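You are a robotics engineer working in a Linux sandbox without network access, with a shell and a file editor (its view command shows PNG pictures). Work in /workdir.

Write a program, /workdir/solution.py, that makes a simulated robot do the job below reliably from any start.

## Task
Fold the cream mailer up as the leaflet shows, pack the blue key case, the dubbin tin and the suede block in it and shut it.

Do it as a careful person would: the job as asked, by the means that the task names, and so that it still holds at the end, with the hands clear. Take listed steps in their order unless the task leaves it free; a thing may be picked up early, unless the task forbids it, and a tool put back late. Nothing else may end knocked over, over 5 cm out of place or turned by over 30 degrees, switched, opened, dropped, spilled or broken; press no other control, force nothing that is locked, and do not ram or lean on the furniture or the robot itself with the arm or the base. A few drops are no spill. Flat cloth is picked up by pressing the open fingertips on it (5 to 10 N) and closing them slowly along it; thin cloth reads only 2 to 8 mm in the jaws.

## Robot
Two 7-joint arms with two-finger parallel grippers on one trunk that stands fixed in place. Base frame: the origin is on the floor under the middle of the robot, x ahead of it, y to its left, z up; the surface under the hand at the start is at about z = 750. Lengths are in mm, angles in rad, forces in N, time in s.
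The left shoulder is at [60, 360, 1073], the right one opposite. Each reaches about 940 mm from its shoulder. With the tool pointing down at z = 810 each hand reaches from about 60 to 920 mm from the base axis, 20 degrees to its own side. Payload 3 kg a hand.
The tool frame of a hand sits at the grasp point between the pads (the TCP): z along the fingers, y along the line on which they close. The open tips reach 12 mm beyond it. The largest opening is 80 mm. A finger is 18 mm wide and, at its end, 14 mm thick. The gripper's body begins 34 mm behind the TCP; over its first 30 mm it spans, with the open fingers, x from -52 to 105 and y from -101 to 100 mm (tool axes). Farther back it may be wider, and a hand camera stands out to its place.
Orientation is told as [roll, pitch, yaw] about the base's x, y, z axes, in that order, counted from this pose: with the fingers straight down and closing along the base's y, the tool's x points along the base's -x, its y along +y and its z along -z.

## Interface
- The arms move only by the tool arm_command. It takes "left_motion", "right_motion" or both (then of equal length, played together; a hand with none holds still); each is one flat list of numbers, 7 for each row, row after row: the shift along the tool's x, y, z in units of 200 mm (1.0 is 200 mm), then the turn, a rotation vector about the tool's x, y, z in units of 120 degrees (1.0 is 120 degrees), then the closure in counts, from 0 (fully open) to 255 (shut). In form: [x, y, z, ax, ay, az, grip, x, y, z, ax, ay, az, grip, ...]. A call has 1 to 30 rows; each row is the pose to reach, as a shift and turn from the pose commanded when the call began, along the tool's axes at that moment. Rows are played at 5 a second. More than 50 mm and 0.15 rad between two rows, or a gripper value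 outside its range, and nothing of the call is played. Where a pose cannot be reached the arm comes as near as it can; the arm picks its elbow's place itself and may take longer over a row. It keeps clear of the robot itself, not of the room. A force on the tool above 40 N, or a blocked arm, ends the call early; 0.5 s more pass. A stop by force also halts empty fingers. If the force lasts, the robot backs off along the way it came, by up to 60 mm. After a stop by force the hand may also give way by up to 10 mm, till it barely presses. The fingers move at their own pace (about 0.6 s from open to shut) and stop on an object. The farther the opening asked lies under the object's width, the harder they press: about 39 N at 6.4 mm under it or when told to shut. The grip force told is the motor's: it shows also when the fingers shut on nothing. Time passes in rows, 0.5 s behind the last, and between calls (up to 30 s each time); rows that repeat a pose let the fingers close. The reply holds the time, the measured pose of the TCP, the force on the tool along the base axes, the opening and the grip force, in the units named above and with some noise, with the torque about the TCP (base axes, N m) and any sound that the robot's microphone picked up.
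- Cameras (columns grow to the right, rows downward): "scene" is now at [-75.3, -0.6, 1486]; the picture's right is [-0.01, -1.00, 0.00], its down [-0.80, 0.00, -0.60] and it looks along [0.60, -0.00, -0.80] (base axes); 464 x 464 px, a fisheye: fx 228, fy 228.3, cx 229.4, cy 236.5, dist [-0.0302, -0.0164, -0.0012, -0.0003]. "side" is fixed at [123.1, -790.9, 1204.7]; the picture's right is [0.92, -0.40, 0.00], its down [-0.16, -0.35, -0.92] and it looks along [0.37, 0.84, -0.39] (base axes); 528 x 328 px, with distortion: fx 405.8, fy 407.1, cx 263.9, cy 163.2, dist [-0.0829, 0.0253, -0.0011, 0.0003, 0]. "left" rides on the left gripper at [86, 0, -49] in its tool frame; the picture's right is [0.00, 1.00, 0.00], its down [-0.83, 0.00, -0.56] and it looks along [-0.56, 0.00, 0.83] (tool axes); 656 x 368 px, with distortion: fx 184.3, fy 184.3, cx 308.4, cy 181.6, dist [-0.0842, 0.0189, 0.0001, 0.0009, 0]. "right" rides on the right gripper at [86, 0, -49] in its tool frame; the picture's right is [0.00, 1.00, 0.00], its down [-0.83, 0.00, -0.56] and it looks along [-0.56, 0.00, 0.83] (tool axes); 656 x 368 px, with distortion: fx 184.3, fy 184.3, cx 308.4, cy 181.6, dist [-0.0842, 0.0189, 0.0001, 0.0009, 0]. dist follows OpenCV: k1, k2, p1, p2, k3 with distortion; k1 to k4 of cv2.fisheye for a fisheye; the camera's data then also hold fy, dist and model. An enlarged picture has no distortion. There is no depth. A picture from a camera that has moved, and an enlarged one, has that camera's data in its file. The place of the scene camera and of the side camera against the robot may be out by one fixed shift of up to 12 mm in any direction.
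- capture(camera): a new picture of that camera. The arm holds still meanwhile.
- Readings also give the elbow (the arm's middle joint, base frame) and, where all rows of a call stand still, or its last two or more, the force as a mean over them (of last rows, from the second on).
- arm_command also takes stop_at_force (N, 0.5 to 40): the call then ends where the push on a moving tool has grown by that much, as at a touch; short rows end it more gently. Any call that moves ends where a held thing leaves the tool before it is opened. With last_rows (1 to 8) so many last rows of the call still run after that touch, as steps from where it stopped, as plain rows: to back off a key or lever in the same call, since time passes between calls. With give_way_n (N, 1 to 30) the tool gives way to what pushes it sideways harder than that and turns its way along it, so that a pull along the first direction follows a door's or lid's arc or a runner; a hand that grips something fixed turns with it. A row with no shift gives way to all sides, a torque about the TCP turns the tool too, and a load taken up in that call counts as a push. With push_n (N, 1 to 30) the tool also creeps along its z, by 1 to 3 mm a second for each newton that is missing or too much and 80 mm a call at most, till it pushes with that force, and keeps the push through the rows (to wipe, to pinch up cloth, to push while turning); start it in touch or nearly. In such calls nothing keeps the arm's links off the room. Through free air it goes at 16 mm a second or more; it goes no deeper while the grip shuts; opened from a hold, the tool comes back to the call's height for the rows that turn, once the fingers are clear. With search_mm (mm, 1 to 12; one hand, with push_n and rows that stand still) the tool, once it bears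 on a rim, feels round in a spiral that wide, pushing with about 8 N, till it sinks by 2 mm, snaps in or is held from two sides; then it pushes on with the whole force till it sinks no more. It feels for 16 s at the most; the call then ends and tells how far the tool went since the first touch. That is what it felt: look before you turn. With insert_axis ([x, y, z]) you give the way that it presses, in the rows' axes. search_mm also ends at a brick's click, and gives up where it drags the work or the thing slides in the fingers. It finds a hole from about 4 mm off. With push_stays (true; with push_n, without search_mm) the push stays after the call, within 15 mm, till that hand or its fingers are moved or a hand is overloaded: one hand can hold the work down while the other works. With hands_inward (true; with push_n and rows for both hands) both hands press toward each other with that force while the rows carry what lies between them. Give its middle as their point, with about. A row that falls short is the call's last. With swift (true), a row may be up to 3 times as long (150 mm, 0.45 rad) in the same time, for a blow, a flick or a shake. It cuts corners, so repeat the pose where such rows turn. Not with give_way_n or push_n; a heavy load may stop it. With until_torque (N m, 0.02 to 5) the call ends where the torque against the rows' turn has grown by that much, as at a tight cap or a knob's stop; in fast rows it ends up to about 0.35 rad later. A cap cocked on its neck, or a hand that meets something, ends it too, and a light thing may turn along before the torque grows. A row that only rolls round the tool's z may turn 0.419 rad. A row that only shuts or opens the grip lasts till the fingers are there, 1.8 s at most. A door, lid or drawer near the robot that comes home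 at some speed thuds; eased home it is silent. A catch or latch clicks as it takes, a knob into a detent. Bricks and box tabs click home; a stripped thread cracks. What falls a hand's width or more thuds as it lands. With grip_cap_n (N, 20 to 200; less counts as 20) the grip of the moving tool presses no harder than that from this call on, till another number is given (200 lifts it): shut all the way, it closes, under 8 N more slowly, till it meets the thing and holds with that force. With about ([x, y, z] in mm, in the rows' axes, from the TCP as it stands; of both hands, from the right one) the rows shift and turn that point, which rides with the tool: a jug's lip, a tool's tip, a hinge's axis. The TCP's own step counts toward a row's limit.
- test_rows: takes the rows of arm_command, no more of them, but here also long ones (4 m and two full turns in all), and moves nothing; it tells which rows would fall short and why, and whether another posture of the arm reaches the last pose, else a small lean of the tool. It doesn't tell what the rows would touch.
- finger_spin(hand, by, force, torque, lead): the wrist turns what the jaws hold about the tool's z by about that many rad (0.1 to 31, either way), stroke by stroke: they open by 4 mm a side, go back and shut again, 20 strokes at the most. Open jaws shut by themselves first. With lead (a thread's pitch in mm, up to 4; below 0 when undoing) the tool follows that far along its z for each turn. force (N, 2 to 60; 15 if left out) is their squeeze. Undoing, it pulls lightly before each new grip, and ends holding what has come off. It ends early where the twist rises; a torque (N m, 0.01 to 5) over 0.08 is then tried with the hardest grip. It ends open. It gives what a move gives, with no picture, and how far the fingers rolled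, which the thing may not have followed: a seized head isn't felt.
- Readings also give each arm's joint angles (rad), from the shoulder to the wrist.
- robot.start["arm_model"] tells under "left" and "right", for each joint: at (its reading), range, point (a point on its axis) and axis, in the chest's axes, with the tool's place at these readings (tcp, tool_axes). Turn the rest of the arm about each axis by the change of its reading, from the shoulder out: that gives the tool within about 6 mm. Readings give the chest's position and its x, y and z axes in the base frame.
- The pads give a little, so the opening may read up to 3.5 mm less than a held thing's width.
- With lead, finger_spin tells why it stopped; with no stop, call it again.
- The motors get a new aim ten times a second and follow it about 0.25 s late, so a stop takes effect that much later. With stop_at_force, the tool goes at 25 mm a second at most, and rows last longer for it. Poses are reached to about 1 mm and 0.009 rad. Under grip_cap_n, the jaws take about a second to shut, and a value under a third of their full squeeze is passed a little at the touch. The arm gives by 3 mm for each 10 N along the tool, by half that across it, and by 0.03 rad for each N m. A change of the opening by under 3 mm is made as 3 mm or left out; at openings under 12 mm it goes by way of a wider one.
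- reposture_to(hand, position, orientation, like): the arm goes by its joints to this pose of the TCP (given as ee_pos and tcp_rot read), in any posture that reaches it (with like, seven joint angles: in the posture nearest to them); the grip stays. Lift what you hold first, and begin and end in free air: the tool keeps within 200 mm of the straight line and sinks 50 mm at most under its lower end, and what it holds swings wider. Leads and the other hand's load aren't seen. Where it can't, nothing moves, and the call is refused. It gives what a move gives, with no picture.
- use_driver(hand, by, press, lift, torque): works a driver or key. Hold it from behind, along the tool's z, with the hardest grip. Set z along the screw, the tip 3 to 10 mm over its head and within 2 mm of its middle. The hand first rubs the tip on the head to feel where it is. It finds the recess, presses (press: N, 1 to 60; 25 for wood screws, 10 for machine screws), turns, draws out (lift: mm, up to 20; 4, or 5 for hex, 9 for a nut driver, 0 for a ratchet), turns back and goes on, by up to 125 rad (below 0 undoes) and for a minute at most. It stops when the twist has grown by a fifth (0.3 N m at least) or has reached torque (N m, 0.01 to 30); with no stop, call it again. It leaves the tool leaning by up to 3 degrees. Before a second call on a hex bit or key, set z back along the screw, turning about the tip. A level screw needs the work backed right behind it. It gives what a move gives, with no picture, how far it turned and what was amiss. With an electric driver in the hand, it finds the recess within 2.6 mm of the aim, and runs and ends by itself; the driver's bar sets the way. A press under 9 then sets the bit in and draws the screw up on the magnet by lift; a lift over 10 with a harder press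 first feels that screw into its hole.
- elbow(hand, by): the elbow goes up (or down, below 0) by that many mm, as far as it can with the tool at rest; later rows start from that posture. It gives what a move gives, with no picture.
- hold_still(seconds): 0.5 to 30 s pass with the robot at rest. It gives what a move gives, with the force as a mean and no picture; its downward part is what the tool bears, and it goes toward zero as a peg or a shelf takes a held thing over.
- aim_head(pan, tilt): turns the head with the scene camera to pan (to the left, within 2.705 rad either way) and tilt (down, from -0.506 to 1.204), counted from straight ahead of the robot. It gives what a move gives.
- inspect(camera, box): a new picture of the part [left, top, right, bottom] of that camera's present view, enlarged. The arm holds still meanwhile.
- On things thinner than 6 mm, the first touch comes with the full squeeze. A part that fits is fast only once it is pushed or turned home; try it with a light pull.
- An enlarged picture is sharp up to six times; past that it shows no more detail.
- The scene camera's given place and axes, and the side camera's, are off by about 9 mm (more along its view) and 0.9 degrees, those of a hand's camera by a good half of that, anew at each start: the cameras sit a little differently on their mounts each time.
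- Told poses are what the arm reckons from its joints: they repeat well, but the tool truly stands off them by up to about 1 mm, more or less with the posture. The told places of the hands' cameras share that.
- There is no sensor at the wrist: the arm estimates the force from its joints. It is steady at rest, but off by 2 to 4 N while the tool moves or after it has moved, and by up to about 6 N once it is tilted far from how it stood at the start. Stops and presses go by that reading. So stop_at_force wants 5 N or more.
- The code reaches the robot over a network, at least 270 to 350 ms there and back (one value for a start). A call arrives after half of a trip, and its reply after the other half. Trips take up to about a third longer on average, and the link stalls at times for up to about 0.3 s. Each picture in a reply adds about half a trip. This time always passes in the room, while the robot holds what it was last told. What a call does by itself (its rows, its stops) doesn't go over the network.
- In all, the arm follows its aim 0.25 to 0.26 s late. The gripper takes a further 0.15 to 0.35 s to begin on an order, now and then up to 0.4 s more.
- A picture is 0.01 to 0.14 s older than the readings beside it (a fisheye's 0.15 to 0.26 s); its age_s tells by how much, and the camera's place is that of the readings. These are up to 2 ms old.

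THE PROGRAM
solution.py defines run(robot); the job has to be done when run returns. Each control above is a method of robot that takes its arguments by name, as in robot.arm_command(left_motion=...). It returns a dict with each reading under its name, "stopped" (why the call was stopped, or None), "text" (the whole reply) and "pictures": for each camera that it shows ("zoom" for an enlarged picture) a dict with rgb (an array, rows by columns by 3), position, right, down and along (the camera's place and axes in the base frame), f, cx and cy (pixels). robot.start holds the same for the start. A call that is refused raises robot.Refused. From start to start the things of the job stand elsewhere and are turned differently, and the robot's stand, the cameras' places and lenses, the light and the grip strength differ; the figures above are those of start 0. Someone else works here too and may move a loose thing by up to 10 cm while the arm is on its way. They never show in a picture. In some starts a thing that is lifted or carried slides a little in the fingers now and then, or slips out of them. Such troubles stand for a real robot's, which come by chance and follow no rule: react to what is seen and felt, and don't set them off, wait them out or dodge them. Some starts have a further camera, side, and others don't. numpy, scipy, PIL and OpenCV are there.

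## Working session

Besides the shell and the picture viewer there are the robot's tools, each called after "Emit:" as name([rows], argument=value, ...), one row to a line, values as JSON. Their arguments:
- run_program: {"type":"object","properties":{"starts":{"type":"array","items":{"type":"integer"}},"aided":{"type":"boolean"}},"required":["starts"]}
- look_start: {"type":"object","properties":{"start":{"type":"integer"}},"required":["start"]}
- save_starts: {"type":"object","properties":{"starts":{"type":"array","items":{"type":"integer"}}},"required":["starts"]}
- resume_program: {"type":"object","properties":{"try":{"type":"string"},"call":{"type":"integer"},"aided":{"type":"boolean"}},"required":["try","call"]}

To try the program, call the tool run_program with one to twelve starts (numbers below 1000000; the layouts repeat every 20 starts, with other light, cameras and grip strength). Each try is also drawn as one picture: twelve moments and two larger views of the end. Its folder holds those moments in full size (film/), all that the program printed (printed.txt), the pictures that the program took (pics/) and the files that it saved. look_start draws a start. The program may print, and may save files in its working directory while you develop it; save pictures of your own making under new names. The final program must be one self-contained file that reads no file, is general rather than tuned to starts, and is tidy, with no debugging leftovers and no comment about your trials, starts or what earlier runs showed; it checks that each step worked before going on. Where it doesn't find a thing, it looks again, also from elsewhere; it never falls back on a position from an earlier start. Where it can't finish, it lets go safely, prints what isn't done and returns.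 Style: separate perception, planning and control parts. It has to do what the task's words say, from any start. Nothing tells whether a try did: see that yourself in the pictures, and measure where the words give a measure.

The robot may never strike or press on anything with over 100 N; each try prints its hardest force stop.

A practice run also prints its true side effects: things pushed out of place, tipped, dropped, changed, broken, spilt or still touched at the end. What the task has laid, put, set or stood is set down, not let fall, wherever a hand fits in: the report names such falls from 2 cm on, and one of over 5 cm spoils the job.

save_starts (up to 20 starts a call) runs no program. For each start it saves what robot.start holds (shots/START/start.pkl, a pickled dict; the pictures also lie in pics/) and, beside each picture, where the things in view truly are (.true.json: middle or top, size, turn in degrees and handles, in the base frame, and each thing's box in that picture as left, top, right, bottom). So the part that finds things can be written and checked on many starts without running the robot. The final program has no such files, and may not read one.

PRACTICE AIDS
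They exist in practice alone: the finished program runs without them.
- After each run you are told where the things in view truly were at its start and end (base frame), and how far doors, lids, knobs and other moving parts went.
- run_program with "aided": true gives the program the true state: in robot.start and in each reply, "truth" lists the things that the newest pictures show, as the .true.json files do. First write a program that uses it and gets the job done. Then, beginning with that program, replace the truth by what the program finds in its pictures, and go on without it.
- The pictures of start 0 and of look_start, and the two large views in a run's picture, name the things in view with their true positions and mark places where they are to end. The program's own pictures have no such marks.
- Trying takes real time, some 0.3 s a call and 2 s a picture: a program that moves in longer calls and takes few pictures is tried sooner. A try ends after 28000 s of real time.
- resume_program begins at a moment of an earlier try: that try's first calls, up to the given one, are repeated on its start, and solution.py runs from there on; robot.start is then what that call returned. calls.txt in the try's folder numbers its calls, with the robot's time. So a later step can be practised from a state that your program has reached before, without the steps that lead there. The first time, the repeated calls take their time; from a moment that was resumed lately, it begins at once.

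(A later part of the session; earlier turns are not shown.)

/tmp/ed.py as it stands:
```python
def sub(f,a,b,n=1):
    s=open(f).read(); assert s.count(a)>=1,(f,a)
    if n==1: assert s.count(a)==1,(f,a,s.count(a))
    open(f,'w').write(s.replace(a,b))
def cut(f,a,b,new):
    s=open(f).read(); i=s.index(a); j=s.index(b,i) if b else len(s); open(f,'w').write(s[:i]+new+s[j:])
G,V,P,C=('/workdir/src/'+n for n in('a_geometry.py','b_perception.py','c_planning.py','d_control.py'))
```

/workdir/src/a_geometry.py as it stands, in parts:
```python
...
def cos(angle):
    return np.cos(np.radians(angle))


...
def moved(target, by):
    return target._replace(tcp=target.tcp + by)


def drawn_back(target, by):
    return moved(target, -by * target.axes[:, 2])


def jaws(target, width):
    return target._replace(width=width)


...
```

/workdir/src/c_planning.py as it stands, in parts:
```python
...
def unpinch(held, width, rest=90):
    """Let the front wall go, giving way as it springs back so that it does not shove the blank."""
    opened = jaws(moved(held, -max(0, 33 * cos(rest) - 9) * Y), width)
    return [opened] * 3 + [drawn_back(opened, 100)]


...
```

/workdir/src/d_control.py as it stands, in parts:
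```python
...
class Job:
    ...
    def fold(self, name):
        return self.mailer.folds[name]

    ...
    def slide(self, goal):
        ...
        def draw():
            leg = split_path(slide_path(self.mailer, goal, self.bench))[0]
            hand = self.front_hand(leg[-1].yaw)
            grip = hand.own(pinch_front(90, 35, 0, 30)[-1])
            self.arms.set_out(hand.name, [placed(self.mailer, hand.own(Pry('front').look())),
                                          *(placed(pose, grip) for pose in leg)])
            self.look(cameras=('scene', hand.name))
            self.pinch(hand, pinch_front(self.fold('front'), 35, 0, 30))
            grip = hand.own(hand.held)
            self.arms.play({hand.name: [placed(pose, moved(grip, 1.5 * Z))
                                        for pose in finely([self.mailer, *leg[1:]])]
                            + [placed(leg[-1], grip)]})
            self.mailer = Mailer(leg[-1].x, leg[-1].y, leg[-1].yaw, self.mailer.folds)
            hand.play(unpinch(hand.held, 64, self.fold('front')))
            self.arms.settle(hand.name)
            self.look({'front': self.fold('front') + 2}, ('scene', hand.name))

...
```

```bash
cd /workdir; cat src/a_geometry.py; cat build.py
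```

```text
"""Fold a roll-end mailer from its flat blank, pack three things in it and shut it.

The program has four parts: geometry (the blank and the hand), perception (what the pictures
show), planning (where to work and how each stroke runs) and control (moving and checking).
Lengths are in mm and angles in degrees.
"""
import re
from collections import namedtuple
from contextlib import suppress
from dataclasses import dataclass, field, replace
from itertools import product

import cv2
import numpy as np
from scipy.spatial import KDTree
from scipy.spatial.transform import Rotation

# =================================================================================================
# Geometry
# =================================================================================================

TABLE_Z = 750.0
TIP = 12.0              # the fingertips reach this far beyond the tool point
PAD = 18.0              # height and width of a finger pad
FINGER = 14.0           # thickness of a fingertip
FLANGE = 207.0          # the arm's last link begins this far behind the tool point
BOARD = 3.0             # thickness of the card
THING_HEIGHT = 17.0
X, Y, Z = np.eye(3)
HANDS = ('left', 'right')
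OTHER = {'left': 'right', 'right': 'left'}
SIDE = {'left': -1, 'right': 1}
SQUARE = -90.0          # yaw of a mailer whose front wall faces the robot

THING_SIZE = {'blue key case': (95, 50), 'dubbin tin': (48, 48), 'suede block': (62, 30)}


def sin(angle):
    return np.sin(np.radians(angle))


def cos(angle):
    return np.cos(np.radians(angle))


def wrap(angle, low=-180.0):
    return (angle - low) % 360 + low


def turn(axis, angle):
    return Rotation.from_rotvec(np.radians(angle) * np.asarray(axis, float)).as_matrix()


def rectangle(x0, x1, y0, y1):
    return [(x0, y0), (x1, y0), (x1, y1), (x0, y1)]


# A panel of the flat blank. The mailer's frame has its origin under the middle of the floor,
# x toward the right wall and y toward the lid. `outward` points from the crease into the panel.
Panel = namedtuple('Panel', 'parent crease outward outline')


def blank_panels():
    ear = [(90, 59.8), (136.8, 59.8), (142.3, 64.5), (142.3, 99.3), (116.5, 113.9), (90, 115.7)]
    wing = [(82, 120), (90, 121.8), (98.3, 124.9), (107, 131), (115.6, 139.7), (123.8, 150.8),
            (133.9, 165.3), (133.9, 202.2), (82, 221)]
    tuck = [(-77.5, 227), (77.5, 227), (77.5, 260), (72, 275.4), (56, 282), (-56, 282),
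            (-72, 275.4), (-77.5, 260)]
    inner = [(161, -54), (220.4, -51), (220.4, 51), (161, 54)]
    panels = {
        'floor': Panel(None, None, None, rectangle(-93.2, 93.2, -56.5, 56.5)),
        'front': Panel('floor', (0, -56.5), (0, -1), rectangle(-90, 90, -117.4, -56.5)),
        'back': Panel('floor', (0, 56.5), (0, 1), rectangle(-90, 90, 56.5, 117.3)),
        'lid': Panel('back', (0, 117.3), (0, 1), rectangle(-82, 82, 117.3, 227)),
        'tuck': Panel('lid', (0, 227), (0, 1), tuck)}
    for side, sign in SIDE.items():
        for name, parent, crease, outline in (
                ('front ear', 'front', 90, [(x, -y) for x, y in ear]),
                ('back ear', 'back', 90, ear),
                ('wing', 'lid', 82, wing),
                ('outer', 'floor', 93.2, rectangle(93.2, 154.2, -58, 58)),
                ('top', f'{side} outer', 154.2, rectangle(154.2, 161, -54, 54)),
                ('inner', f'{side} top', 161, inner)):
            panels[f'{side} {name}'] = Panel(parent, (sign * crease, 0), (sign, 0),
                                             [(sign * x, y) for x, y in outline])
    return panels


PANELS = blank_panels()
FLAT_OUTLINE = np.array([(x, y, 0) for panel in PANELS.values() for x, y in panel.outline])
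BLANK_MIDDLE = np.array([0, 70.0, 0])


def hinge(name, angle):
    """The 4 x 4 motion of a panel against its parent."""
    panel = PANELS[name]
    motion = np.eye(4)
    if panel.parent and angle:
        pivot = np.array([*panel.crease, BOARD / 2])
        motion[:3, :3] = turn((panel.outward[1], -panel.outward[0], 0), angle)
        motion[:3, 3] = pivot - motion[:3, :3] @ pivot
    return motion


def spot(name, x, y, *angles):
    """Where a point on the outside of a panel is, given the folds from the floor out to it."""
    point = np.array([x, y, 0, 1.0])
    for angle in reversed(angles):
        point = hinge(name, angle) @ point
        name = PANELS[name].parent
    return point[:3]


@dataclass
class Frame:
    """A place on the table with a heading."""
    x: float
    y: float
    yaw: float

    @property
    def origin(self):
        return np.array([self.x, self.y, TABLE_Z])

    @property
    def axes(self):
        return turn(Z, self.yaw)

    def to_world(self, points):
        return np.asarray(points, float) @ self.axes.T + self.origin

    def to_local(self, points):
        return (np.asarray(points, float) - self.origin) @ self.axes


@dataclass
class Mailer(Frame):
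    folds: dict = field(default_factory=lambda: dict.fromkeys(PANELS, 0.0))

    def folded(self, folds):
        return replace(self, folds={**self.folds, **folds})

    def motions(self):
        """For each panel, the motion from the flat blank's coordinates to the world."""
        place = np.eye(4)
        place[:3, :3], place[:3, 3] = self.axes, self.origin
        motions = {None: place}
        for name, panel in PANELS.items():
            motions[name] = motions[panel.parent] @ hinge(name, self.folds[name])
        return np.array([motions[name] for name in PANELS])

    def outlines(self):
        return [np.array([(x, y, BOARD / 2, 1) for x, y in panel.outline]) @ motion[:3].T
                for panel, motion in zip(PANELS.values(), self.motions())]


# What a hand is told: its tool point, its axes and the opening of its jaws.
Aim = namedtuple('Aim', 'tcp axes width')


def tool(azimuth, lean=0.0, tilt=0.0):
    """Axes of a hand that points down with its camera toward `azimuth`.

    `lean` swings the fingers toward the camera's side, `tilt` swings them along the jaws' line.
    """
    return turn(Z, azimuth) @ turn(Y, -lean) @ turn(X, tilt) @ np.diag([1.0, -1, -1])


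def aim(point, axes, width, across=0.0, up=0.0, camera_side=0.0):
    """The aim that puts a place on the fingers, counted from between the tips, at `point`."""
    return Aim(np.asarray(point, float) - axes @ (camera_side, across, TIP - up), axes, width)


def tip_of(target):
    return target.tcp + TIP * target.axes[:, 2]


def moved(target, by):
    return target._replace(tcp=target.tcp + by)


def drawn_back(target, by):
    return moved(target, -by * target.axes[:, 2])


def jaws(target, width):
    return target._replace(width=width)


def swung(target, pivot, axis, angle):
    rotation = turn(axis, angle)
    return Aim(pivot + rotation @ (target.tcp - pivot), rotation @ target.axes, target.width)


def between(first, last, longest, widest):
    """Evenly spaced aims after `first` and up to `last`, with steps no longer or wider than given."""
    shift = last.tcp - first.tcp
    spin = Rotation.from_matrix(first.axes.T @ last.axes).as_rotvec(degrees=True)
    count = int(max(np.linalg.norm(shift) / longest, np.linalg.norm(spin) / widest) - 1e-6) + 1
    return [Aim(first.tcp + share * shift, first.axes @ turn(spin, share), last.width)
            for share in np.arange(1, count + 1) / count]


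def through(aims, longest, widest):
    return [step for ends in zip(aims, aims[1:]) for step in between(*ends, longest, widest)]


def mirrored(target):
    mirror = np.diag([-1.0, 1, 1])
    return Aim(mirror @ target.tcp, mirror @ target.axes @ np.diag([1.0, -1, 1]), target.width)


def flipped(target):
    """The same fingers in the same places, with the camera on the other side."""
    return target._replace(axes=target.axes @ np.diag([-1.0, -1, 1]))


def azimuth_of(target):
    return np.degrees(np.arctan2(target.axes[0, 1], -target.axes[1, 1]))


def lean_of(target):
    return np.degrees(np.arcsin(np.clip(target.axes[2, 0], -1, 1)))


def placed(frame, target):
    return Aim(frame.to_world(target.tcp), frame.axes @ target.axes, target.width)


def unplaced(frame, target):
    return Aim(frame.to_local(target.tcp), frame.axes.T @ target.axes, target.width)


def hand_boxes(width):
    """Middles and half sizes of boxes that cover a hand, in its tool frame."""
    boxes = [(-31, 31, -101, 101, -100, -34), (-52, 52, -45, 45, -100, -34),
             (52, 105, -25, 25, -88, -34), (-50, 50, -50, 50, -320, -100)]
    for sign in (-1, 1):
        for near, far, z0, z1 in ((0, 14, -6, 12), (6, 26, -34, -6)):
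            boxes.append((-9, 9, *sorted((sign * (width / 2 + near), sign * (width / 2 + far))),
                          z0, z1))
    boxes = np.array(boxes, float)
    return (boxes[:, ::2] + boxes[:, 1::2]) / 2, (boxes[:, 1::2] - boxes[:, ::2]) / 2


def clearance(target, points):
    """The least distance from a hand to some points."""
    middles, halves = hand_boxes(target.width)
    outside = np.abs(((points - target.tcp) @ target.axes)[:, None] - middles) - halves
    distance = np.linalg.norm(np.maximum(outside, 0), axis=2) + np.minimum(outside.max(2), 0)
    return distance.min()


@dataclass
class Bench:
    """The table and the leaflet that stands on it."""
    front: float        # x of the near edge
    right: float        # y of the side edges
    left: float
    foot: np.ndarray    # the two ends of the leaflet's lower edge, the right one first

    def foot_at(self, y):
        """The x of the leaflet's lower edge, or of its nearer end."""
        return np.interp(y, self.foot[:, 1], self.foot[:, 0])

    def patches(self):
        """Middles of overlapping parts of the table that cover all of it."""
        return [np.array([self.front + x, y, TABLE_Z]) for x in (210, 440)
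                for y in np.linspace(self.right + 170, self.left - 170, 3)[[0, 2, 1]]]

    def leaflet_points(self):
        along = self.foot[1] - self.foot[0]
        behind = np.array([along[1], -along[0]]) / np.linalg.norm(along)
        sheet = [(0.21 * z, z) for z in range(0, 291, 15)]
        prop = [(depth, 0) for depth in range(20, 141, 20)]
        return np.array([(*(self.foot[0] + share * along + depth * behind), TABLE_Z + z)
                         for share in np.linspace(0, 1, 36) for depth, z in sheet + prop])


class Arm:
    """The joints of one arm. A posture is a row of seven angles in rad; many are moved at once."""

    def __init__(self, model, chest):
        self.points, self.tcp = np.add(model['point'], chest), np.add(model['tcp'], chest)
        self.axes, self.tool_axes = np.array(model['axis']), np.array(model['tool_axes']).T
        self.zero, self.ranges = np.array(model['at']), np.array(model['range']).T

    def forward(self, postures):
        """Tool points, tool axes, Jacobians (lengths in units of 300 mm) and the joints' places."""
        rotation, shift, points, axes = np.eye(3)[None], np.zeros(3), [], []
        for point, axis, angles in zip(self.points, self.axes, (postures - self.zero).T):
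            rotation, place = (rotation @ Rotation.from_rotvec(np.outer(angles, axis)).as_matrix(),
                               rotation @ point + shift)
            shift = place - rotation @ point
            points.append(rotation @ point + shift)
            axes.append(rotation @ axis)
        tcp = rotation @ self.tcp + shift
        jacobian = np.dstack([np.cross(axes, tcp - points) / 300, axes]).transpose(1, 2, 0)
        return tcp, rotation @ self.tool_axes, jacobian, points

    def spine(self, postures):
        """Points along the arm: elbow to wrist (the first seven), on to the flange and the palm."""
        tcp, axes, _, joints = self.forward(postures)
        flange = tcp - FLANGE * axes[..., 2]
        palm = [tcp + axes @ (0, across, -67) for across in (-70, 0, 70)]
        return np.stack([*np.linspace(joints[3], joints[4], 7), *np.linspace(flange, palm[1], 3),
                         *palm], axis=1)

    def toward(self, postures, target):
        """The postures after the least motion to a near aim, and by how many mm they miss it."""
        for _ in range(8):
            tcp, axes, jacobian, _ = self.forward(postures)
            spin = Rotation.from_matrix(target.axes @ axes.transpose(0, 2, 1)).as_rotvec()
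            error = np.hstack([(target.tcp - tcp) / 300, spin])[..., None]
            if np.abs(error).max() < 0.003:
                break
            across = jacobian.transpose(0, 2, 1)
            step = across @ np.linalg.solve(jacobian @ across + 1e-3 * np.eye(6), error)
            postures = postures + np.clip(step[..., 0], -0.4, 0.4)
        return postures, 300 * np.linalg.norm(error, axis=(1, 2))

    def room(self, postures):
        """About how many degrees are left to each joint's end, and to a singular posture."""
        to_ends = np.degrees(np.minimum(postures - self.ranges[0], self.ranges[1] - postures))
        stiffest = np.linalg.svd(self.forward(postures)[2], compute_uv=False)[:, -1]
        return np.column_stack([to_ends, 100 * stiffest])

    def swings(self, posture, target):
        """The postures at an aim with the elbow swung round either way from the given one."""
        postures, last = np.array([posture, posture]), None
        found = [posture]
        for _ in range(12):
            idle = np.linalg.svd(self.forward(postures)[2])[2][:, -1]
            last = idle * np.array([[1], [-1]]) if last is None else idle * np.sign(
                (idle * last).sum(1, keepdims=True))
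            postures, _ = self.toward(postures + 0.2 * last, target)
            found += list(postures)
        return np.array(found)
# usage: build.py final | dev [cheat] [nosave] [from=RUN:STEP] [last=N] [extra=file]
import sys,glob,pickle,base64
a=sys.argv[1:]; o=dict(x.split('=') for x in a if '=' in x)
s=''.join(open(f).read() for f in sorted(glob.glob('/workdir/src/*.py')))
if a[0]=='dev':
    call,st,first=0,'',0
    if 'from' in o:
        r,first=o['from'].split(':'); d=glob.glob('/workdir/runs/%s'%(r if '_' in r else r+'_*'))[0]
        call,st=pickle.load(open(glob.glob(d+'/**/state%s.pkl'%first,recursive=True)[0],'rb')); st['arm_model']=pickle.load(open('/workdir/shots/17/start.pkl','rb'))['arm_model']; st['over']='call' in o; call=int(o.get('call',call)); st=base64.b64encode(pickle.dumps(st)).decode(); print('resume',d.split('/')[-1],'call',call)
    s+='\nCHEAT,SAVE,CALL0,FIRST,LAST,STATE=%r,%r,%d,%d,%s,%r\n'%('cheat' in a,'nosave' not in a,call,int(first),o.get('last'),st)+open('/workdir/dev/aid.py').read()
    if 'extra' in o: s+=open(o['extra']).read()
compile(s,'solution.py','exec'); open('/workdir/solution.py','w').write(s); print(len(s.split('\n')),'lines')
```

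```bash
cd /workdir; cat src/b_perception.py
```

```text
# =================================================================================================
# Perception
# =================================================================================================

class View:
    """One picture with its camera; `mount` corrects the camera's told place and axes."""

    def __init__(self, camera, picture, mount=np.zeros(6), hands=()):
        self.camera, self.picture, self.mount, self.hands = camera, picture, mount, hands
        self.height, self.width = picture['rgb'].shape[:2]
        colour = cv2.GaussianBlur(picture['rgb'].astype(np.float32), (0, 0), 0.7) + 4
        red, green, blue = np.log(colour).transpose(2, 0, 1)
        self.channels = np.dstack([red - green, green - blue, np.log(colour.mean(2))])
        self.paleness = colour @ np.float32([-0.7, 1, 1])
        self.brightness = cv2.GaussianBlur(colour.mean(2), (0, 0), 8)[..., None] + 10
        self.slopes = self.slopes_at(0.7)

    def slopes_at(self, blur):
        soft = cv2.GaussianBlur(self.paleness, (0, 0), blur)
        return np.dstack(np.gradient(soft)[::-1]) / self.brightness

    def pose(self):
        axes = np.column_stack([self.picture[key] for key in ('right', 'down', 'along')])
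        return self.picture['position'] + axes @ self.mount[:3], axes @ turn(self.mount[3:], 1)

    def project(self, points):
        position, axes = self.pose()
        lens = self.picture
        x, y, z = np.moveaxis((points - position) @ axes, -1, 0)
        if lens.get('model') == 'fisheye':
            radius = np.hypot(x, y) + 1e-9
            angle = np.arctan2(radius, z)
            scale = angle * np.polyval([*lens['dist'][::-1], 1], angle ** 2) / radius
            x, y = x * scale, y * scale
        else:
            x, y = x / np.maximum(z, 1), y / np.maximum(z, 1)
            if 'dist' in lens:
                k1, k2, p1, p2, k3 = lens['dist']
                r2 = x * x + y * y
                scale = np.polyval([k3, k2, k1, 1], r2)
                x, y = (x * scale + 2 * p1 * x * y + p2 * (r2 + 2 * x * x),
                        y * scale + 2 * p2 * x * y + p1 * (r2 + 2 * y * y))
        return np.stack([lens['cx'] + lens['f'] * x,
                         lens['cy'] + lens.get('fy', lens['f']) * y], axis=-1)

    def contains(self, pixels, margin=0):
        return ((pixels >= margin) & (pixels < (self.width - margin, self.height - margin))).all(-1)

    def behind_hands(self, points):
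        hidden = np.zeros(len(points), bool)
        for hand, (tcp, axes, width) in zip(HANDS, self.hands):
            middles, halves = (boxes[4 * (hand == self.camera):, None] for boxes in hand_boxes(width))
            eye = (self.pose()[0] - tcp) @ axes
            ray = (points - tcp) @ axes - eye
            ends = [(middles + sign * (halves + 3) - eye) / ray for sign in (-1, 1)]
            enters, leaves = np.minimum(*ends).max(2), np.maximum(*ends).min(2)
            hidden |= ((enters < np.minimum(leaves, 1)) & (leaves > 0)).any(0)
        return hidden


def sample(image, pixels):
    pixels = np.clip(pixels, -1e4, 1e4).astype(np.float32)
    return cv2.remap(image, pixels, None, cv2.INTER_LINEAR, borderMode=cv2.BORDER_REPLICATE)


class TopView:
    """A picture redrawn on a level plane: rows run along the world's y, columns along its x."""

    def __init__(self, view, middle, reach, step, height=0.0):
        self.step, self.corner = step, np.asarray(middle[:2], float) - reach
        self.xs, self.ys = (start + np.arange(0, 2 * reach, step) for start in self.corner)
        x, y = np.meshgrid(self.xs, self.ys)
        self.points = np.dstack([x, y, np.full_like(x, TABLE_Z + height)])
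        self.pixels = view.project(self.points)
        self.seen = view.contains(self.pixels)
        self.redness, self.yellowness, self.light = np.moveaxis(
            sample(view.channels, self.pixels), -1, 0)

    def cells(self, points):
        return (np.asarray(points)[..., :2] - self.corner) / self.step

    def place(self, cell):
        return self.corner + self.step * np.asarray(cell)


def filled(shape, polygons, grow=0):
    mask = np.zeros(shape, np.uint8)
    for polygon in polygons:
        corners = np.round(np.clip(polygon, -1e4, 1e4) * 16).astype(np.int32)
        cv2.fillPoly(mask, [corners], 1, shift=4)
    return cv2.dilate(mask, disc(grow)) > 0


def disc(radius):
    return cv2.getStructuringElement(cv2.MORPH_ELLIPSE, (2 * round(radius) + 1,) * 2)


def find_flat_blank(view):
    """Search the whole table for the flat blank; return it and how well it matches."""
    top = TopView(view, (520, 0), 620, 5.0, BOARD)
    paleness = top.light - 3 * top.redness
    size, best = 2 * 62 + 1, (-1, None)
    for yaw in range(0, 360, 3):
        outlines = [(outline - Frame(0, 0, yaw).to_world(BLANK_MIDDLE))[:, :2] / top.step + 62
                    for outline in Mailer(0, 0, yaw).outlines()]
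        inside = cv2.morphologyEx(filled((size, size), outlines).astype(np.uint8),
                                  cv2.MORPH_CLOSE, disc(1))
        outside = cv2.dilate(inside, disc(6)) - inside
        rim = inside - cv2.erode(inside, disc(6))
        template = (rim / rim.sum() - outside / outside.sum()).astype(np.float32)
        _, score, _, cell = cv2.minMaxLoc(cv2.matchTemplate(paleness, template, cv2.TM_CCORR))
        if score > best[0]:
            x, y = top.place(np.add(cell, 62)) - (turn(Z, yaw) @ BLANK_MIDDLE)[:2]
            best = score, Mailer(x, y, wrap(yaw))
    return best[1], best[0]


def sides_of(panel):
    """The ends of each side of a panel, and the direction out of the panel."""
    corners = np.array(panel.outline, float)
    for first, last in zip(corners, np.roll(corners, -1, axis=0)):
        normal = (last - first)[::-1] * (1, -1) / np.linalg.norm(last - first)
        yield first, last, normal * np.sign(normal @ (first - corners.mean(0)))


def rim_points(spacing=5.0):
    """Points round each panel: panel, place, outward direction and the crease there (or 0)."""
    found = []
    for index, (name, panel) in enumerate(PANELS.items()):
        joined = [(max(index, number), np.float32(other.outline))
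                  for number, (called, other) in enumerate(PANELS.items())
                  if name == other.parent or called == panel.parent]
        for first, last, outward in sides_of(panel):
            count = round(np.linalg.norm(last - first) / spacing)
            for place in first + np.outer(np.arange(count) + 0.5, last - first) / max(count, 1):
                crease = max(number * (cv2.pointPolygonTest(outline, place + outward, False) > 0)
                             for number, outline in joined)
                found.append((index, (*place, BOARD / 2), (*outward, 0), crease))
    return [np.array(column) for column in zip(*found)]


def is_carried(name, by):
    return name == by or name is not None and is_carried(PANELS[name].parent, by)


RIM_PANEL, RIM_PLACE, RIM_OUTWARD, RIM_CREASE = rim_points()
CARRIES = np.array([[is_carried(name, by) for name in PANELS] for by in PANELS])
BOUNDS = np.array([np.resize([(*outward, -outward @ first) for first, _, outward in sides_of(panel)],
                             (9, 3)) for panel in PANELS.values()])


def card_along_rays(eye, points, motions):
    """For each panel and point, how far toward the eye the line of sight meets it (else nan)."""
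    rotations, shifts = motions[:, :3, :3], motions[:, None, :3, 3]
    local = (points - shifts) @ rotations
    ray = (eye - shifts) @ rotations - local
    share = (BOARD / 2 - local[..., 2]) / ray[..., 2]
    hit = local + share[..., None] * ray
    hit[..., 2] = 1
    inside = (hit @ BOUNDS.transpose(0, 2, 1)).max(2) < 0
    return np.where(inside, share * np.linalg.norm(eye - points, axis=1), np.nan)


class Rims:
    """The rims of the card's pale faces that a camera would see of a mailer."""

    def __init__(self, view, mailer, panels=CARRIES[0]):
        self.view = view
        eye, motions = view.pose()[0], mailer.motions()
        fold = np.array([mailer.folds[name] for name in PANELS])[RIM_CREASE]
        chosen = panels[RIM_PANEL] & ((RIM_CREASE == 0) | (np.abs(fold) > 25))
        panel, fold, cut = RIM_PANEL[chosen], fold[chosen, None], RIM_CREASE[chosen] == 0
        rotations = motions[panel, :3, :3]
        points = np.einsum('nij,nj->ni', rotations, RIM_PLACE[chosen]) + motions[panel, :3, 3]
        outward = np.einsum('nij,nj->ni', rotations, RIM_OUTWARD[chosen])
        sight = (eye - points) / np.linalg.norm(eye - points, axis=1, keepdims=True)
        side = np.sign((sight * rotations[..., 2]).sum(1, keepdims=True))
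        face = side * rotations[..., 2]
        inset = np.maximum(side, -0.5) * np.tan(np.radians(np.minimum(fold, 120) / 2))
        points += BOARD / 2 * (face - inset * outward)

        pixels = view.project(points)
        moves = np.stack([view.project(points + axis) - pixels for axis in np.eye(3)], axis=2)
        along = np.einsum('nij,nj->ni', moves, np.cross(face, outward))
        normals = along[:, ::-1] * (1, -1) / (np.linalg.norm(along, axis=1, keepdims=True) + 1e-9)
        rates = np.einsum('ni,nij->nj', normals, moves)
        edge_on = cut * np.maximum((sight * outward).sum(1), 0)
        sign = np.sign((rates * (outward - edge_on[:, None] * face)).sum(1, keepdims=True))
        scales = np.linalg.norm(rates, axis=1) + 1e-9
        bare = np.isnan(card_along_rays(eye, points + 3.5 * sign * rates / scales[:, None], motions))
        seen = (view.contains(pixels, 4) & ((points - eye) @ view.pose()[1][:, 2] > 20)
                & (np.linalg.norm(along, axis=1) > 0.25 * scales) & ~view.behind_hands(points)
                & ~(card_along_rays(eye, points - 2.5 * outward, motions) > 0.5).any(0))
        self.stark = (bare.all(0) | (BOARD * edge_on * scales > 1.2))[seen]
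        self.paler = self.stark & (points[seen, 2] < TABLE_Z + 100)
        self.weights = np.where(self.stark, 1.0, 0.4) * np.clip(5 * (sight * face).sum(1), 0.3, 1)[seen]
        self.panels, self.points, self.pixels = panel[seen], points[seen], pixels[seen]
        self.normals, self.rates, self.scales = (sign * normals)[seen], (sign * rates)[seen], scales[seen]

    def match(self, reach):
        """For each rim point: how many pixels outward its edge shows, and how plainly (0 to 1)."""
        if not len(self.points):
            return np.zeros((2, 0))
        steps = np.arange(-15, 16.0)
        slopes = sample(self.view.slopes, self.pixels[:, None] + steps[:, None] * self.normals[:, None])
        falling = -np.einsum('nsi,ni->ns', slopes, self.normals)
        crossing = np.einsum('nsi,ni->ns', slopes, self.normals[:, ::-1] * (1, -1))
        edge = np.maximum(falling, -np.where(self.paler, 0.3, 1)[:, None] * falling)
        peak = (edge[:, 1:-1] >= edge[:, :-2]) & (edge[:, 1:-1] > edge[:, 2:])
        plain = np.tanh(np.maximum(edge - 0.7 * np.abs(crossing) - 0.02, 0)
                        / np.where(self.stark, 0.16, 0.06)[:, None])[:, 1:-1]
        plain *= peak * np.exp(-0.5 * (steps[1:-1] / np.hypot(reach * self.scales, 1)[:, None]) ** 2)
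        rows, best = np.arange(len(edge)), plain.argmax(1)
        before, at, after = (edge[rows, best + step] for step in range(3))
        nudge = np.clip((after - before) / (4 * at - 2 * before - 2 * after + 1e-6), -0.5, 0.5)
        return steps[best + 1] + nudge, plain[rows, best]

    def support(self, reach):
        """For each panel, the weight of its rim points that show and of all that should."""
        return np.array([np.bincount(self.panels, self.weights * share, len(PANELS))
                         for share in (self.match(reach)[1], 1)])


def support(mailer, views, reach, panels=CARRIES[0]):
    return sum(Rims(view, mailer, panels).support(reach) for view in views)


def evidence(mailer, views, reach, panels=CARRIES[0]):
    """For each panel, by how much the pictures speak for its being where the mailer has it."""
    shown, due = support(mailer, views, reach, panels)
    return shown - 0.35 * due


def refine(mailer, views, reaches=(6, 4, 3, 2, 1.5, 1.5), free_mounts=False):
    """Fit the place, the folds and perhaps the cameras' mounts to the edges near the model's rims."""
    cameras = sorted({view.camera for view in views})
    count = 2 + len(PANELS)
    spread = np.r_[20, 20, 5, np.full(len(PANELS) - 1, 1e-3 if free_mounts else 6),
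                   np.tile([7, 7, 7, 0.6, 0.6, 0.6] if free_mounts else np.full(6, 1e-4), len(cameras))]
    mounts = {view.camera: view.mount for view in views}
    change = np.r_[np.zeros(count), *(mounts[camera] * free_mounts for camera in cameras)]
    creases = np.array([(*(panel.crease or (0, 0)), BOARD / 2, 1) for panel in PANELS.values()])
    lines = np.array([np.cross((*panel.outward, 0), Z) if panel.parent else Z
                      for panel in PANELS.values()])
    for reach in reaches:
        motions = mailer.motions()[:, :3]
        pivots, axes = (np.einsum('kij,kj->ki', motions[..., :len(local.T)], local)
                        for local in (creases, lines))
        tables, misses, weights = [], [], []
        for view in views:
            rims = Rims(view, mailer)
            offsets, plain = rims.match(reach)
            eye, camera_axes = view.pose()
            table = np.zeros((len(offsets), len(spread)))
            table[:, :2] = rims.rates[:, :2]
            table[:, 2:count] = np.radians(CARRIES.T[rims.panels] * np.einsum(
                'nki,ni->nk', np.cross(axes, rims.points[:, None] - pivots), rims.rates))
            first = count + 6 * cameras.index(view.camera)
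            table[:, first:first + 6] = -np.hstack([
                rims.rates @ camera_axes, np.radians(np.cross(rims.points - eye, rims.rates) @ camera_axes)])
            noise = np.hypot(0.5, 0.5 * rims.scales)
            tables.append(table / noise[:, None])
            misses.append(offsets / noise)
            weights.append(rims.weights * plain / 3)
        table, miss, weight = map(np.concatenate, (tables, misses, weights))
        step = np.zeros(len(spread))
        for tolerance in (3 * reach, 1.5 * reach, reach, reach / 1.5):
            weighed = table.T * weight / (1 + ((miss - table @ step) / tolerance) ** 2)
            step = np.linalg.solve(weighed @ table + np.diag(spread ** -2.0),
                                   weighed @ miss - change / spread ** 2)
        change += step
        mailer = Mailer(mailer.x + step[0], mailer.y + step[1], wrap(mailer.yaw + step[2]), {
            name: mailer.folds[name] + more for name, more in zip(PANELS, np.r_[0, step[3:count]])})
        for camera, more in zip(cameras, step[count:].reshape(-1, 6)):
            mounts[camera] += more * free_mounts
    return mailer


def search_place(mailer, view, panels=CARRIES[0]):
    """The mailer shifted and turned to where its stark rims best meet the picture's edges."""
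    rims = Rims(view, mailer, panels)
    picked = np.flatnonzero(rims.stark)
    picked = picked[::len(picked) // 130 + 1]
    if len(picked) < 10:
        return mailer
    blur = 4 * np.median(rims.scales)
    slopes = view.slopes_at(blur) * blur
    local = mailer.to_local(rims.points[picked])
    shifts = np.array([(x, y, 0) for x in range(-120, 121, 8) for y in range(-120, 121, 8)])
    best = (-np.inf, mailer)
    for spin in range(-36, 37, 3):
        turned = replace(mailer, yaw=wrap(mailer.yaw + spin))
        pixels = view.project(turned.to_world(local) + shifts[:, None])
        falling = -(sample(slopes, pixels) * (rims.normals[picked] @ turn(Z, spin)[:2, :2])).sum(2)
        scores = (np.tanh(falling / 0.25) * view.contains(pixels)).mean(1)
        if scores.max() > best[0]:
            x, y, _ = mailer.origin + shifts[scores.argmax()]
            best = scores.max(), replace(turned, x=x, y=y)
    return best[1]


def search_fold(mailer, views, name):
    """The mailer with one fold set to the angle that the pictures speak for most."""
    names = [name, name.replace('top', 'inner')]
    index, expected = list(PANELS).index(name), np.mean([mailer.folds[each] for each in names])

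    def merit(angle):
        each = evidence(mailer.folded(dict.fromkeys(names, angle)), views, 2.5, CARRIES[index])
        return np.maximum(each, 0).sum() + min(each[index], 0) - abs(angle - expected) / 25

    widest = 181 if 'wing' in name else 96 if 'top' in name else 130
    angles = np.r_[expected, -8:widest:2 if name == 'back' or 'top' in name else 4]
    return mailer.folded(dict.fromkeys(names, max(angles, key=merit)))


def fit_mailer(guess, views, loose):
    """The mailer that the pictures show; the `loose` folds may be far from those of the guess."""
    def best(starts, reaches):
        return max((refine(start, views, reaches) for start in starts),
                   key=lambda fitted: evidence(fitted, views, 1.5).sum())

    kept = {name: guess.folds[name] for name in PANELS if name not in (*loose, 'front', 'back', 'lid')}
    steady = ~CARRIES[[name in loose for name in PANELS]].any(0)
    found = search_place(guess, views[0], steady if steady.sum() > 5 else CARRIES[0])
    mailer = searched = best([guess, found], (6, 4, 2)).folded(kept)
    for name in PANELS:
        if name in loose and 'inner' not in name:
            searched = search_fold(searched, views, name)
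    return best([mailer, searched], (3, 2, 1.5, 1.5)).folded(kept)


def share_shown(mailer, views):
    """The share of the mailer's rims that the pictures bear out."""
    shown, due = support(mailer, views, 1.5).sum(1)
    return shown / (due + 1)


def calibrate(blank, views):
    """Correct the cameras' mounts by the flat blank; the first view is the scene camera's."""
    by_scene, by_hands = (refine(search_place(blank, some[0]), some, (10, 6, 4, 3))
                          for some in (views[:1], views[1:]))
    apart = by_hands.to_world(BLANK_MIDDLE) - by_scene.to_world(BLANK_MIDDLE)
    views[0].mount[:3] += apart @ views[0].pose()[1]
    flat = Mailer(by_hands.x, by_hands.y, by_hands.yaw)
    return refine(flat, views, (10, 10, 6, 4, 3, 2, 1.5, 1.5, 1.5), free_mounts=True)


def run_around(flags, index):
    """First and last index of the run of true flags around `index`."""
    gaps = np.r_[-1, np.flatnonzero(~flags), len(flags)]
    return gaps[gaps < index].max() + 1, gaps[gaps > index].min() - 1


def find_bench(view, blank):
    """The table's edges and the leaflet's foot, from the wood that shows around the flat blank."""
    top = TopView(view, (520, 0), 620, 4.0)
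    outlines = [top.cells(outline) for outline in blank.outlines()]
    card, near_card = (filled(top.seen.shape, outlines, grow) for grow in (0, 3))
    around = filled(top.seen.shape, outlines, 12) & ~near_card
    card_red, wood_red = np.median(top.redness[card]), np.median(top.redness[around])
    wood = np.abs(top.redness - wood_red) < 0.4 * (wood_red - card_red)
    wood &= top.light > np.median(top.light[around]) - 0.7
    wood = cv2.morphologyEx(wood.astype(np.uint8), cv2.MORPH_OPEN, disc(1)) > 0

    column, row = top.cells(blank.to_world(BLANK_MIDDLE)).round().astype(int)
    first, last = run_around((wood | near_card)[:, column - 25:column + 25].mean(1) > 0.4, row)
    nearest, _ = run_around(wood[first:last].mean(0) > 0.2, column)

    rows = np.arange(first + 3, last - 2)
    ys, reach = top.ys[rows], np.where(wood | card, top.xs, 0)[rows].max(1)
    span = round(380 / top.step)
    start = np.convolve(reach, np.ones(span), 'valid').argmin()
    on_foot = np.isin(rows, rows[start + 10:start + span - 10])
    for tolerance in (40, 20, 10, 8):
        line = np.polyfit(ys[on_foot], reach[on_foot], 1)
        on_foot = np.abs(reach - np.polyval(line, ys)) < tolerance
    behind = top.cells(np.column_stack([np.polyval(line, ys) + 16, ys])).round().astype(int)
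    sheet = ys[list(run_around(~wood[behind[:, 1], behind[:, 0]], start + span // 2))]
    ends = sheet.mean() + np.array([-1, 1]) * max(215, np.ptp(sheet) / 2)
    return Bench(top.xs[nearest] + 10, top.ys[first], top.ys[last],
                 np.column_stack([np.polyval(line, ends), ends]))


def likeness(name, colours):
    """How much colours, told against those of their ground, are like a thing's own (0 to 1)."""
    redness, yellowness, light = np.moveaxis(colours, -1, 0)
    return np.clip({'blue key case': -1.6 * yellowness - 0.6 * redness - 0.25,
                    'dubbin tin': 2 * redness - 1.2 * yellowness - 0.1,
                    'suede block': np.minimum(2 * yellowness - 3 * redness + light - 0.1,
                                              12 * yellowness + 2.2)}[name], 0, 1)


def thing_rim(name):
    """Points round the coloured top of a thing, with their outward directions."""
    length, width = THING_SIZE[name]
    if length == width:
        outward = np.array([(cos(angle), sin(angle), 0) for angle in range(0, 360, 10)])
        return outward * (width / 2 - 2.5), outward
    sides = sides_of(Panel(None, None, None, rectangle(-length / 2, length / 2, -width / 2, width / 2)))
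    rim = np.array([(*(first + share * (last - first)), 0, *outward, 0)
                    for first, last, outward in sides for share in np.linspace(0.15, 0.85, 9)])
    return rim[:, :3], rim[:, 3:]


def fit_thing(view, name, guess, ground):
    """A thing's place and heading, by where its colour ends."""
    image = likeness(name, view.channels - ground).astype(np.float32)
    rim, outward = thing_rim(name)
    facing = outward @ guess.to_local(view.pose()[0]) > (outward * rim).sum(1)
    rim[:, 2] = np.where(facing, 5, 13) if name == 'blue key case' else THING_HEIGHT

    def contrast(pose, gap):
        inner, outer = (sample(image, view.project(pose.to_world(rim + by * outward))[None])
                        for by in (-gap, gap))
        return (inner - outer).mean()

    for step in (4, 2, 1, 0.5):
        guess = max((Frame(guess.x + x * step, guess.y + y * step, guess.yaw + spin * step)
                     for x, y, spin in product((0, -1, 1, -2, 2), repeat=3)),
                    key=lambda pose: contrast(pose, step + 0.8) + contrast(pose, 3))
    return guess


def find_on_table(view, name, near, reach, mailer, bench):
    """The place and heading of one of the things to pack, or None if it does not show."""
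    top = TopView(view, near, reach, 2.0, THING_HEIGHT - 4)
    x, y = top.points[..., 0], top.points[..., 1]
    hidden = [view.project(outline) for outline in mailer.outlines()]
    hidden.append(cv2.convexHull(view.project(bench.leaflet_points()).astype(np.float32))[:, 0])
    hidden = filled((view.height, view.width), hidden, 2).astype(np.float32)
    free = top.seen & (sample(hidden, top.pixels) == 0)
    free &= (x > bench.front - 30) & (y > bench.right - 20) & (y < bench.left + 20)
    free[free] = ~view.behind_hands(top.points[free])
    if free.sum() * top.step ** 2 < 10000:
        return None
    colours = sample(view.channels, top.pixels)
    ground = np.median(colours[free], axis=0)
    image = (likeness(name, colours - ground) * free).astype(np.float32)
    best = (0.42, None)
    for yaw in range(0, 180, 180 if name == 'dubbin tin' else 10):
        hull = cv2.convexHull(np.float32(thing_rim(name)[0] @ turn(Z, yaw)[:2].T))[:, 0]
        inside = filled((71, 71), [hull / top.step + 35])
        ring = cv2.dilate(np.uint8(inside), disc(7)) - cv2.dilate(np.uint8(inside), disc(2))
        template = np.float32(inside / inside.sum() - ring / ring.sum())
        _, score, _, cell = cv2.minMaxLoc(cv2.filter2D(image, -1, template))
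        if score > best[0]:
            best = score, Frame(*top.place(cell), yaw)
    return best[1] and fit_thing(view, name, best[1], ground)


def find_in_box(view, name, mailer):
    """Roughly where a thing lies in the open box, or None if it does not show there."""
    def colours_at(places):
        return cv2.blur(sample(view.channels, view.project(mailer.to_world(places))), (3, 3))

    places = np.array([[(x, y, THING_HEIGHT) for x in range(-80, 81, 2)] for y in range(-18, 51, 2)])
    wall = [[(x, 55, z) for x in range(-70, 71, 10)] for z in (35, 45, 55)]
    colours = colours_at(places) - np.median(colours_at(wall), axis=(0, 1))
    redness, yellowness, light = np.moveaxis(colours, -1, 0)
    own = ((yellowness > 0.05) & (np.abs(redness) < 0.1) & (light > 0.3) if name == 'suede block'
           else likeness(name, colours) > 0.4)
    if own.sum() > 100:
        return Frame(*mailer.to_world(places[own].mean(0))[:2], mailer.yaw + 90)
```

```bash
cd /workdir; cat > /tmp/e1.py <<'EOF'
exec(open('/tmp/ed.py').read())
sub(P,'''    opened = jaws(moved(held, -max(0, 33 * cos(rest) - 9) * Y), width)
    return [opened] * 3 + [drawn_back(opened, 100)]
''','''    give = max(0, 33 * cos(rest) - 9) * Y
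    opened = [jaws(moved(held, -share * give), width) for share in (0.5, 0.5, 0.5, 0.5, 1.5)]
    return opened + [drawn_back(opened[-1], 100)]
''')
sub(C,"unpinch(hand.held, 64, self.fold('front'))","unpinch(hand.held, 72, self.fold('front'))")
EOF
python3 /tmp/e1.py; awk 'length>100{print FILENAME":"FNR": "length}' src/*.py | wc -l;  awk 'length>100{print FILENAME":"FNR": "$0}' src/*.py; python3 -m pyflakes --version; cat dev/lg.sh; cat /tmp/pr.py | head -40
```

```text
32
src/a_geometry.py:196:     """Evenly spaced aims after `first` and up to `last`, with steps no longer or wider than given."""
src/b_perception.py:54:             middles, halves = (boxes[4 * (hand == self.camera):, None] for boxes in hand_boxes(width))
src/b_perception.py:150: BOUNDS = np.array([np.resize([(*outward, -outward @ first) for first, _, outward in sides_of(panel)],
src/b_perception.py:192:         bare = np.isnan(card_along_rays(eye, points + 3.5 * sign * rates / scales[:, None], motions))
src/b_perception.py:198:         self.weights = np.where(self.stark, 1.0, 0.4) * np.clip(5 * (sight * face).sum(1), 0.3, 1)[seen]
src/b_perception.py:200:         self.normals, self.rates, self.scales = (sign * normals)[seen], (sign * rates)[seen], scales[seen]
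src/b_perception.py:207:         slopes = sample(self.view.slopes, self.pixels[:, None] + steps[:, None] * self.normals[:, None])
src/b_perception.py:214:         plain *= peak * np.exp(-0.5 * (steps[1:-1] / np.hypot(reach * self.scales, 1)[:, None]) ** 2)
src/b_perception.py:237:     """Fit the place, the folds and perhaps the cameras' mounts to the edges near the model's rims."""
src/b_perception.py:241:                    np.tile([7, 7, 7, 0.6, 0.6, 0.6] if free_mounts else np.full(6, 1e-4), len(cameras))]
src/b_perception.py:262:                 rims.rates @ camera_axes, np.radians(np.cross(rims.points - eye, rims.rates) @ camera_axes)])
src/b_perception.py:324:     kept = {name: guess.folds[name] for name in PANELS if name not in (*loose, 'front', 'back', 'lid')}
src/b_perception.py:401:     sides = sides_of(Panel(None, None, None, rectangle(-length / 2, length / 2, -width / 2, width / 2)))
src/b_perception.py:458:     places = np.array([[(x, y, THING_HEIGHT) for x in range(-80, 81, 2)] for y in range(-18, 51, 2)])
src/c_planning.py:185:     """Where to put a held thing down: the nearest place out of the way that is easy to fetch from."""
src/c_planning.py:199:                     clearance(target, leaflet) for target in (goal, drawn_back(goal, 100), fetch)) > 30:
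src/c_planning.py:230:     jaws squeeze lightly and the hand rocks on the pressing finger, so that the edge goes up with it.
src/c_planning.py:256:         return ([at(6, z, -3.5) for z in (60, 7, 7, 4.5, 3, 2)] + [at(gap, 1, -3.5) for gap in (4, 2, 0)]
src/c_planning.py:286:             aim((self.x, self.crease + self.out * (self.length - 36), 45), tool(0), 78), self.look()]
src/c_planning.py:396:                           (130, -70, -12, -5, 36), (145, -82, -11, -3, 36), (160, -90, -12, -6, 35)])
src/c_planning.py:408:             [at(fold) for fold in (-5, 10, 25, 40, 55, 70, 85, 100, 115, 130, 140, 148, 155, 155, 155)],
src/c_planning.py:529: # Where each thing goes along the mailer, and the tilt of the hand that keeps its palm off the walls.
src/c_planning.py:539:     """The way down to where a thing is let go, off the front wall; the palm just clears the walls."""
src/d_control.py:75:         """A stop leaves both arms slack; a hand that was holding the work takes up its aim again."""
src/d_control.py:93:             done, stopped = self.send({hand: own[:MAX_ROWS] for hand, own in steps.items()}, options)
src/d_control.py:132:             reply = self.robot.test_rows(**{f'{hand}_motion': self.rows(hand, [way[i] for i in picks])})
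src/d_control.py:257:         points = np.vstack([points + (x, y, 0) for x, y in rectangle(-margin, margin, -margin, margin)])
src/d_control.py:393:         others = [thing_points(other, thing) for other, thing in self.things.items() if other != name]
src/d_control.py:554:         self.until(lambda: self.fold('front') > 52, hook, [hand], 4, 'the front wall does not stand')
src/d_control.py:607:                 self.until(lambda: self.fold(ear) > 65, sweep, [worker], 3, f'the {ear} springs back')
src/d_control.py:677:         self.look({f'{side} {part}': 90 for part in ('outer', 'top', 'inner', 'front ear', 'back ear')}
src/d_control.py:750:             self.until(lambda: self.in_box(name), lambda: self.put_in(name), [self.left, self.right],
#!/bin/bash
# lg.sh RUN [STEP] : short log
f=$(find /workdir/runs/$1 -name log.txt); n=1; [ -n "$2" ] && n=$(grep -n "STEP $2" $f | head -1 | cut -d: -f1)
sed -n "$n,\$p" $f | sed -E "s/ (${3:-lb|lf|rb|rf|rI|rO|rT|lI|lO|lT})=[0-9]+(\[[-+0-9]+\])?//g" | grep -v -E "reposture|stand_by|test" | cut -c1-190
import re,sys,glob
for d in sys.argv[1:]:
    f=glob.glob(f'/workdir/runs/{d}/**/log.txt',recursive=True)[0]
    out=[];cur=[];step=0;n=0
    for l in open(f):
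        if 'STEP' in l: step=int(l.split()[2])
        m=re.match(r'#\d+ \d+s lever:(\d+) (.*)',l)
        if not m: continue
        key='T' if step==3 else 'F'
        hands=re.findall(r'([LR])\(([-\d. ]+)\)\(([-\d ]+)\) w([\d.]+)(?: g(\d+))?',m[2])
        h=hands[-1]
        a=re.search(r' %s=(\d+)'%key,m[2]); a=a[1] if a else '0'
        cur.append((int(m[1]),h[3],h[4] or '0',a))
        if float(h[1].split()[2])>100:
            last=cur[-1][0]
            legs=[c for c in cur[:-1] if c[0]>=last-11]
            if n<6: print(d[4:],key,' '.join(f'{w}/g{g}/{a}' for _,w,g,a in legs),'->',cur[-1][3])
            cur=[];n+=1
python3.13: No module named pyflakes
```

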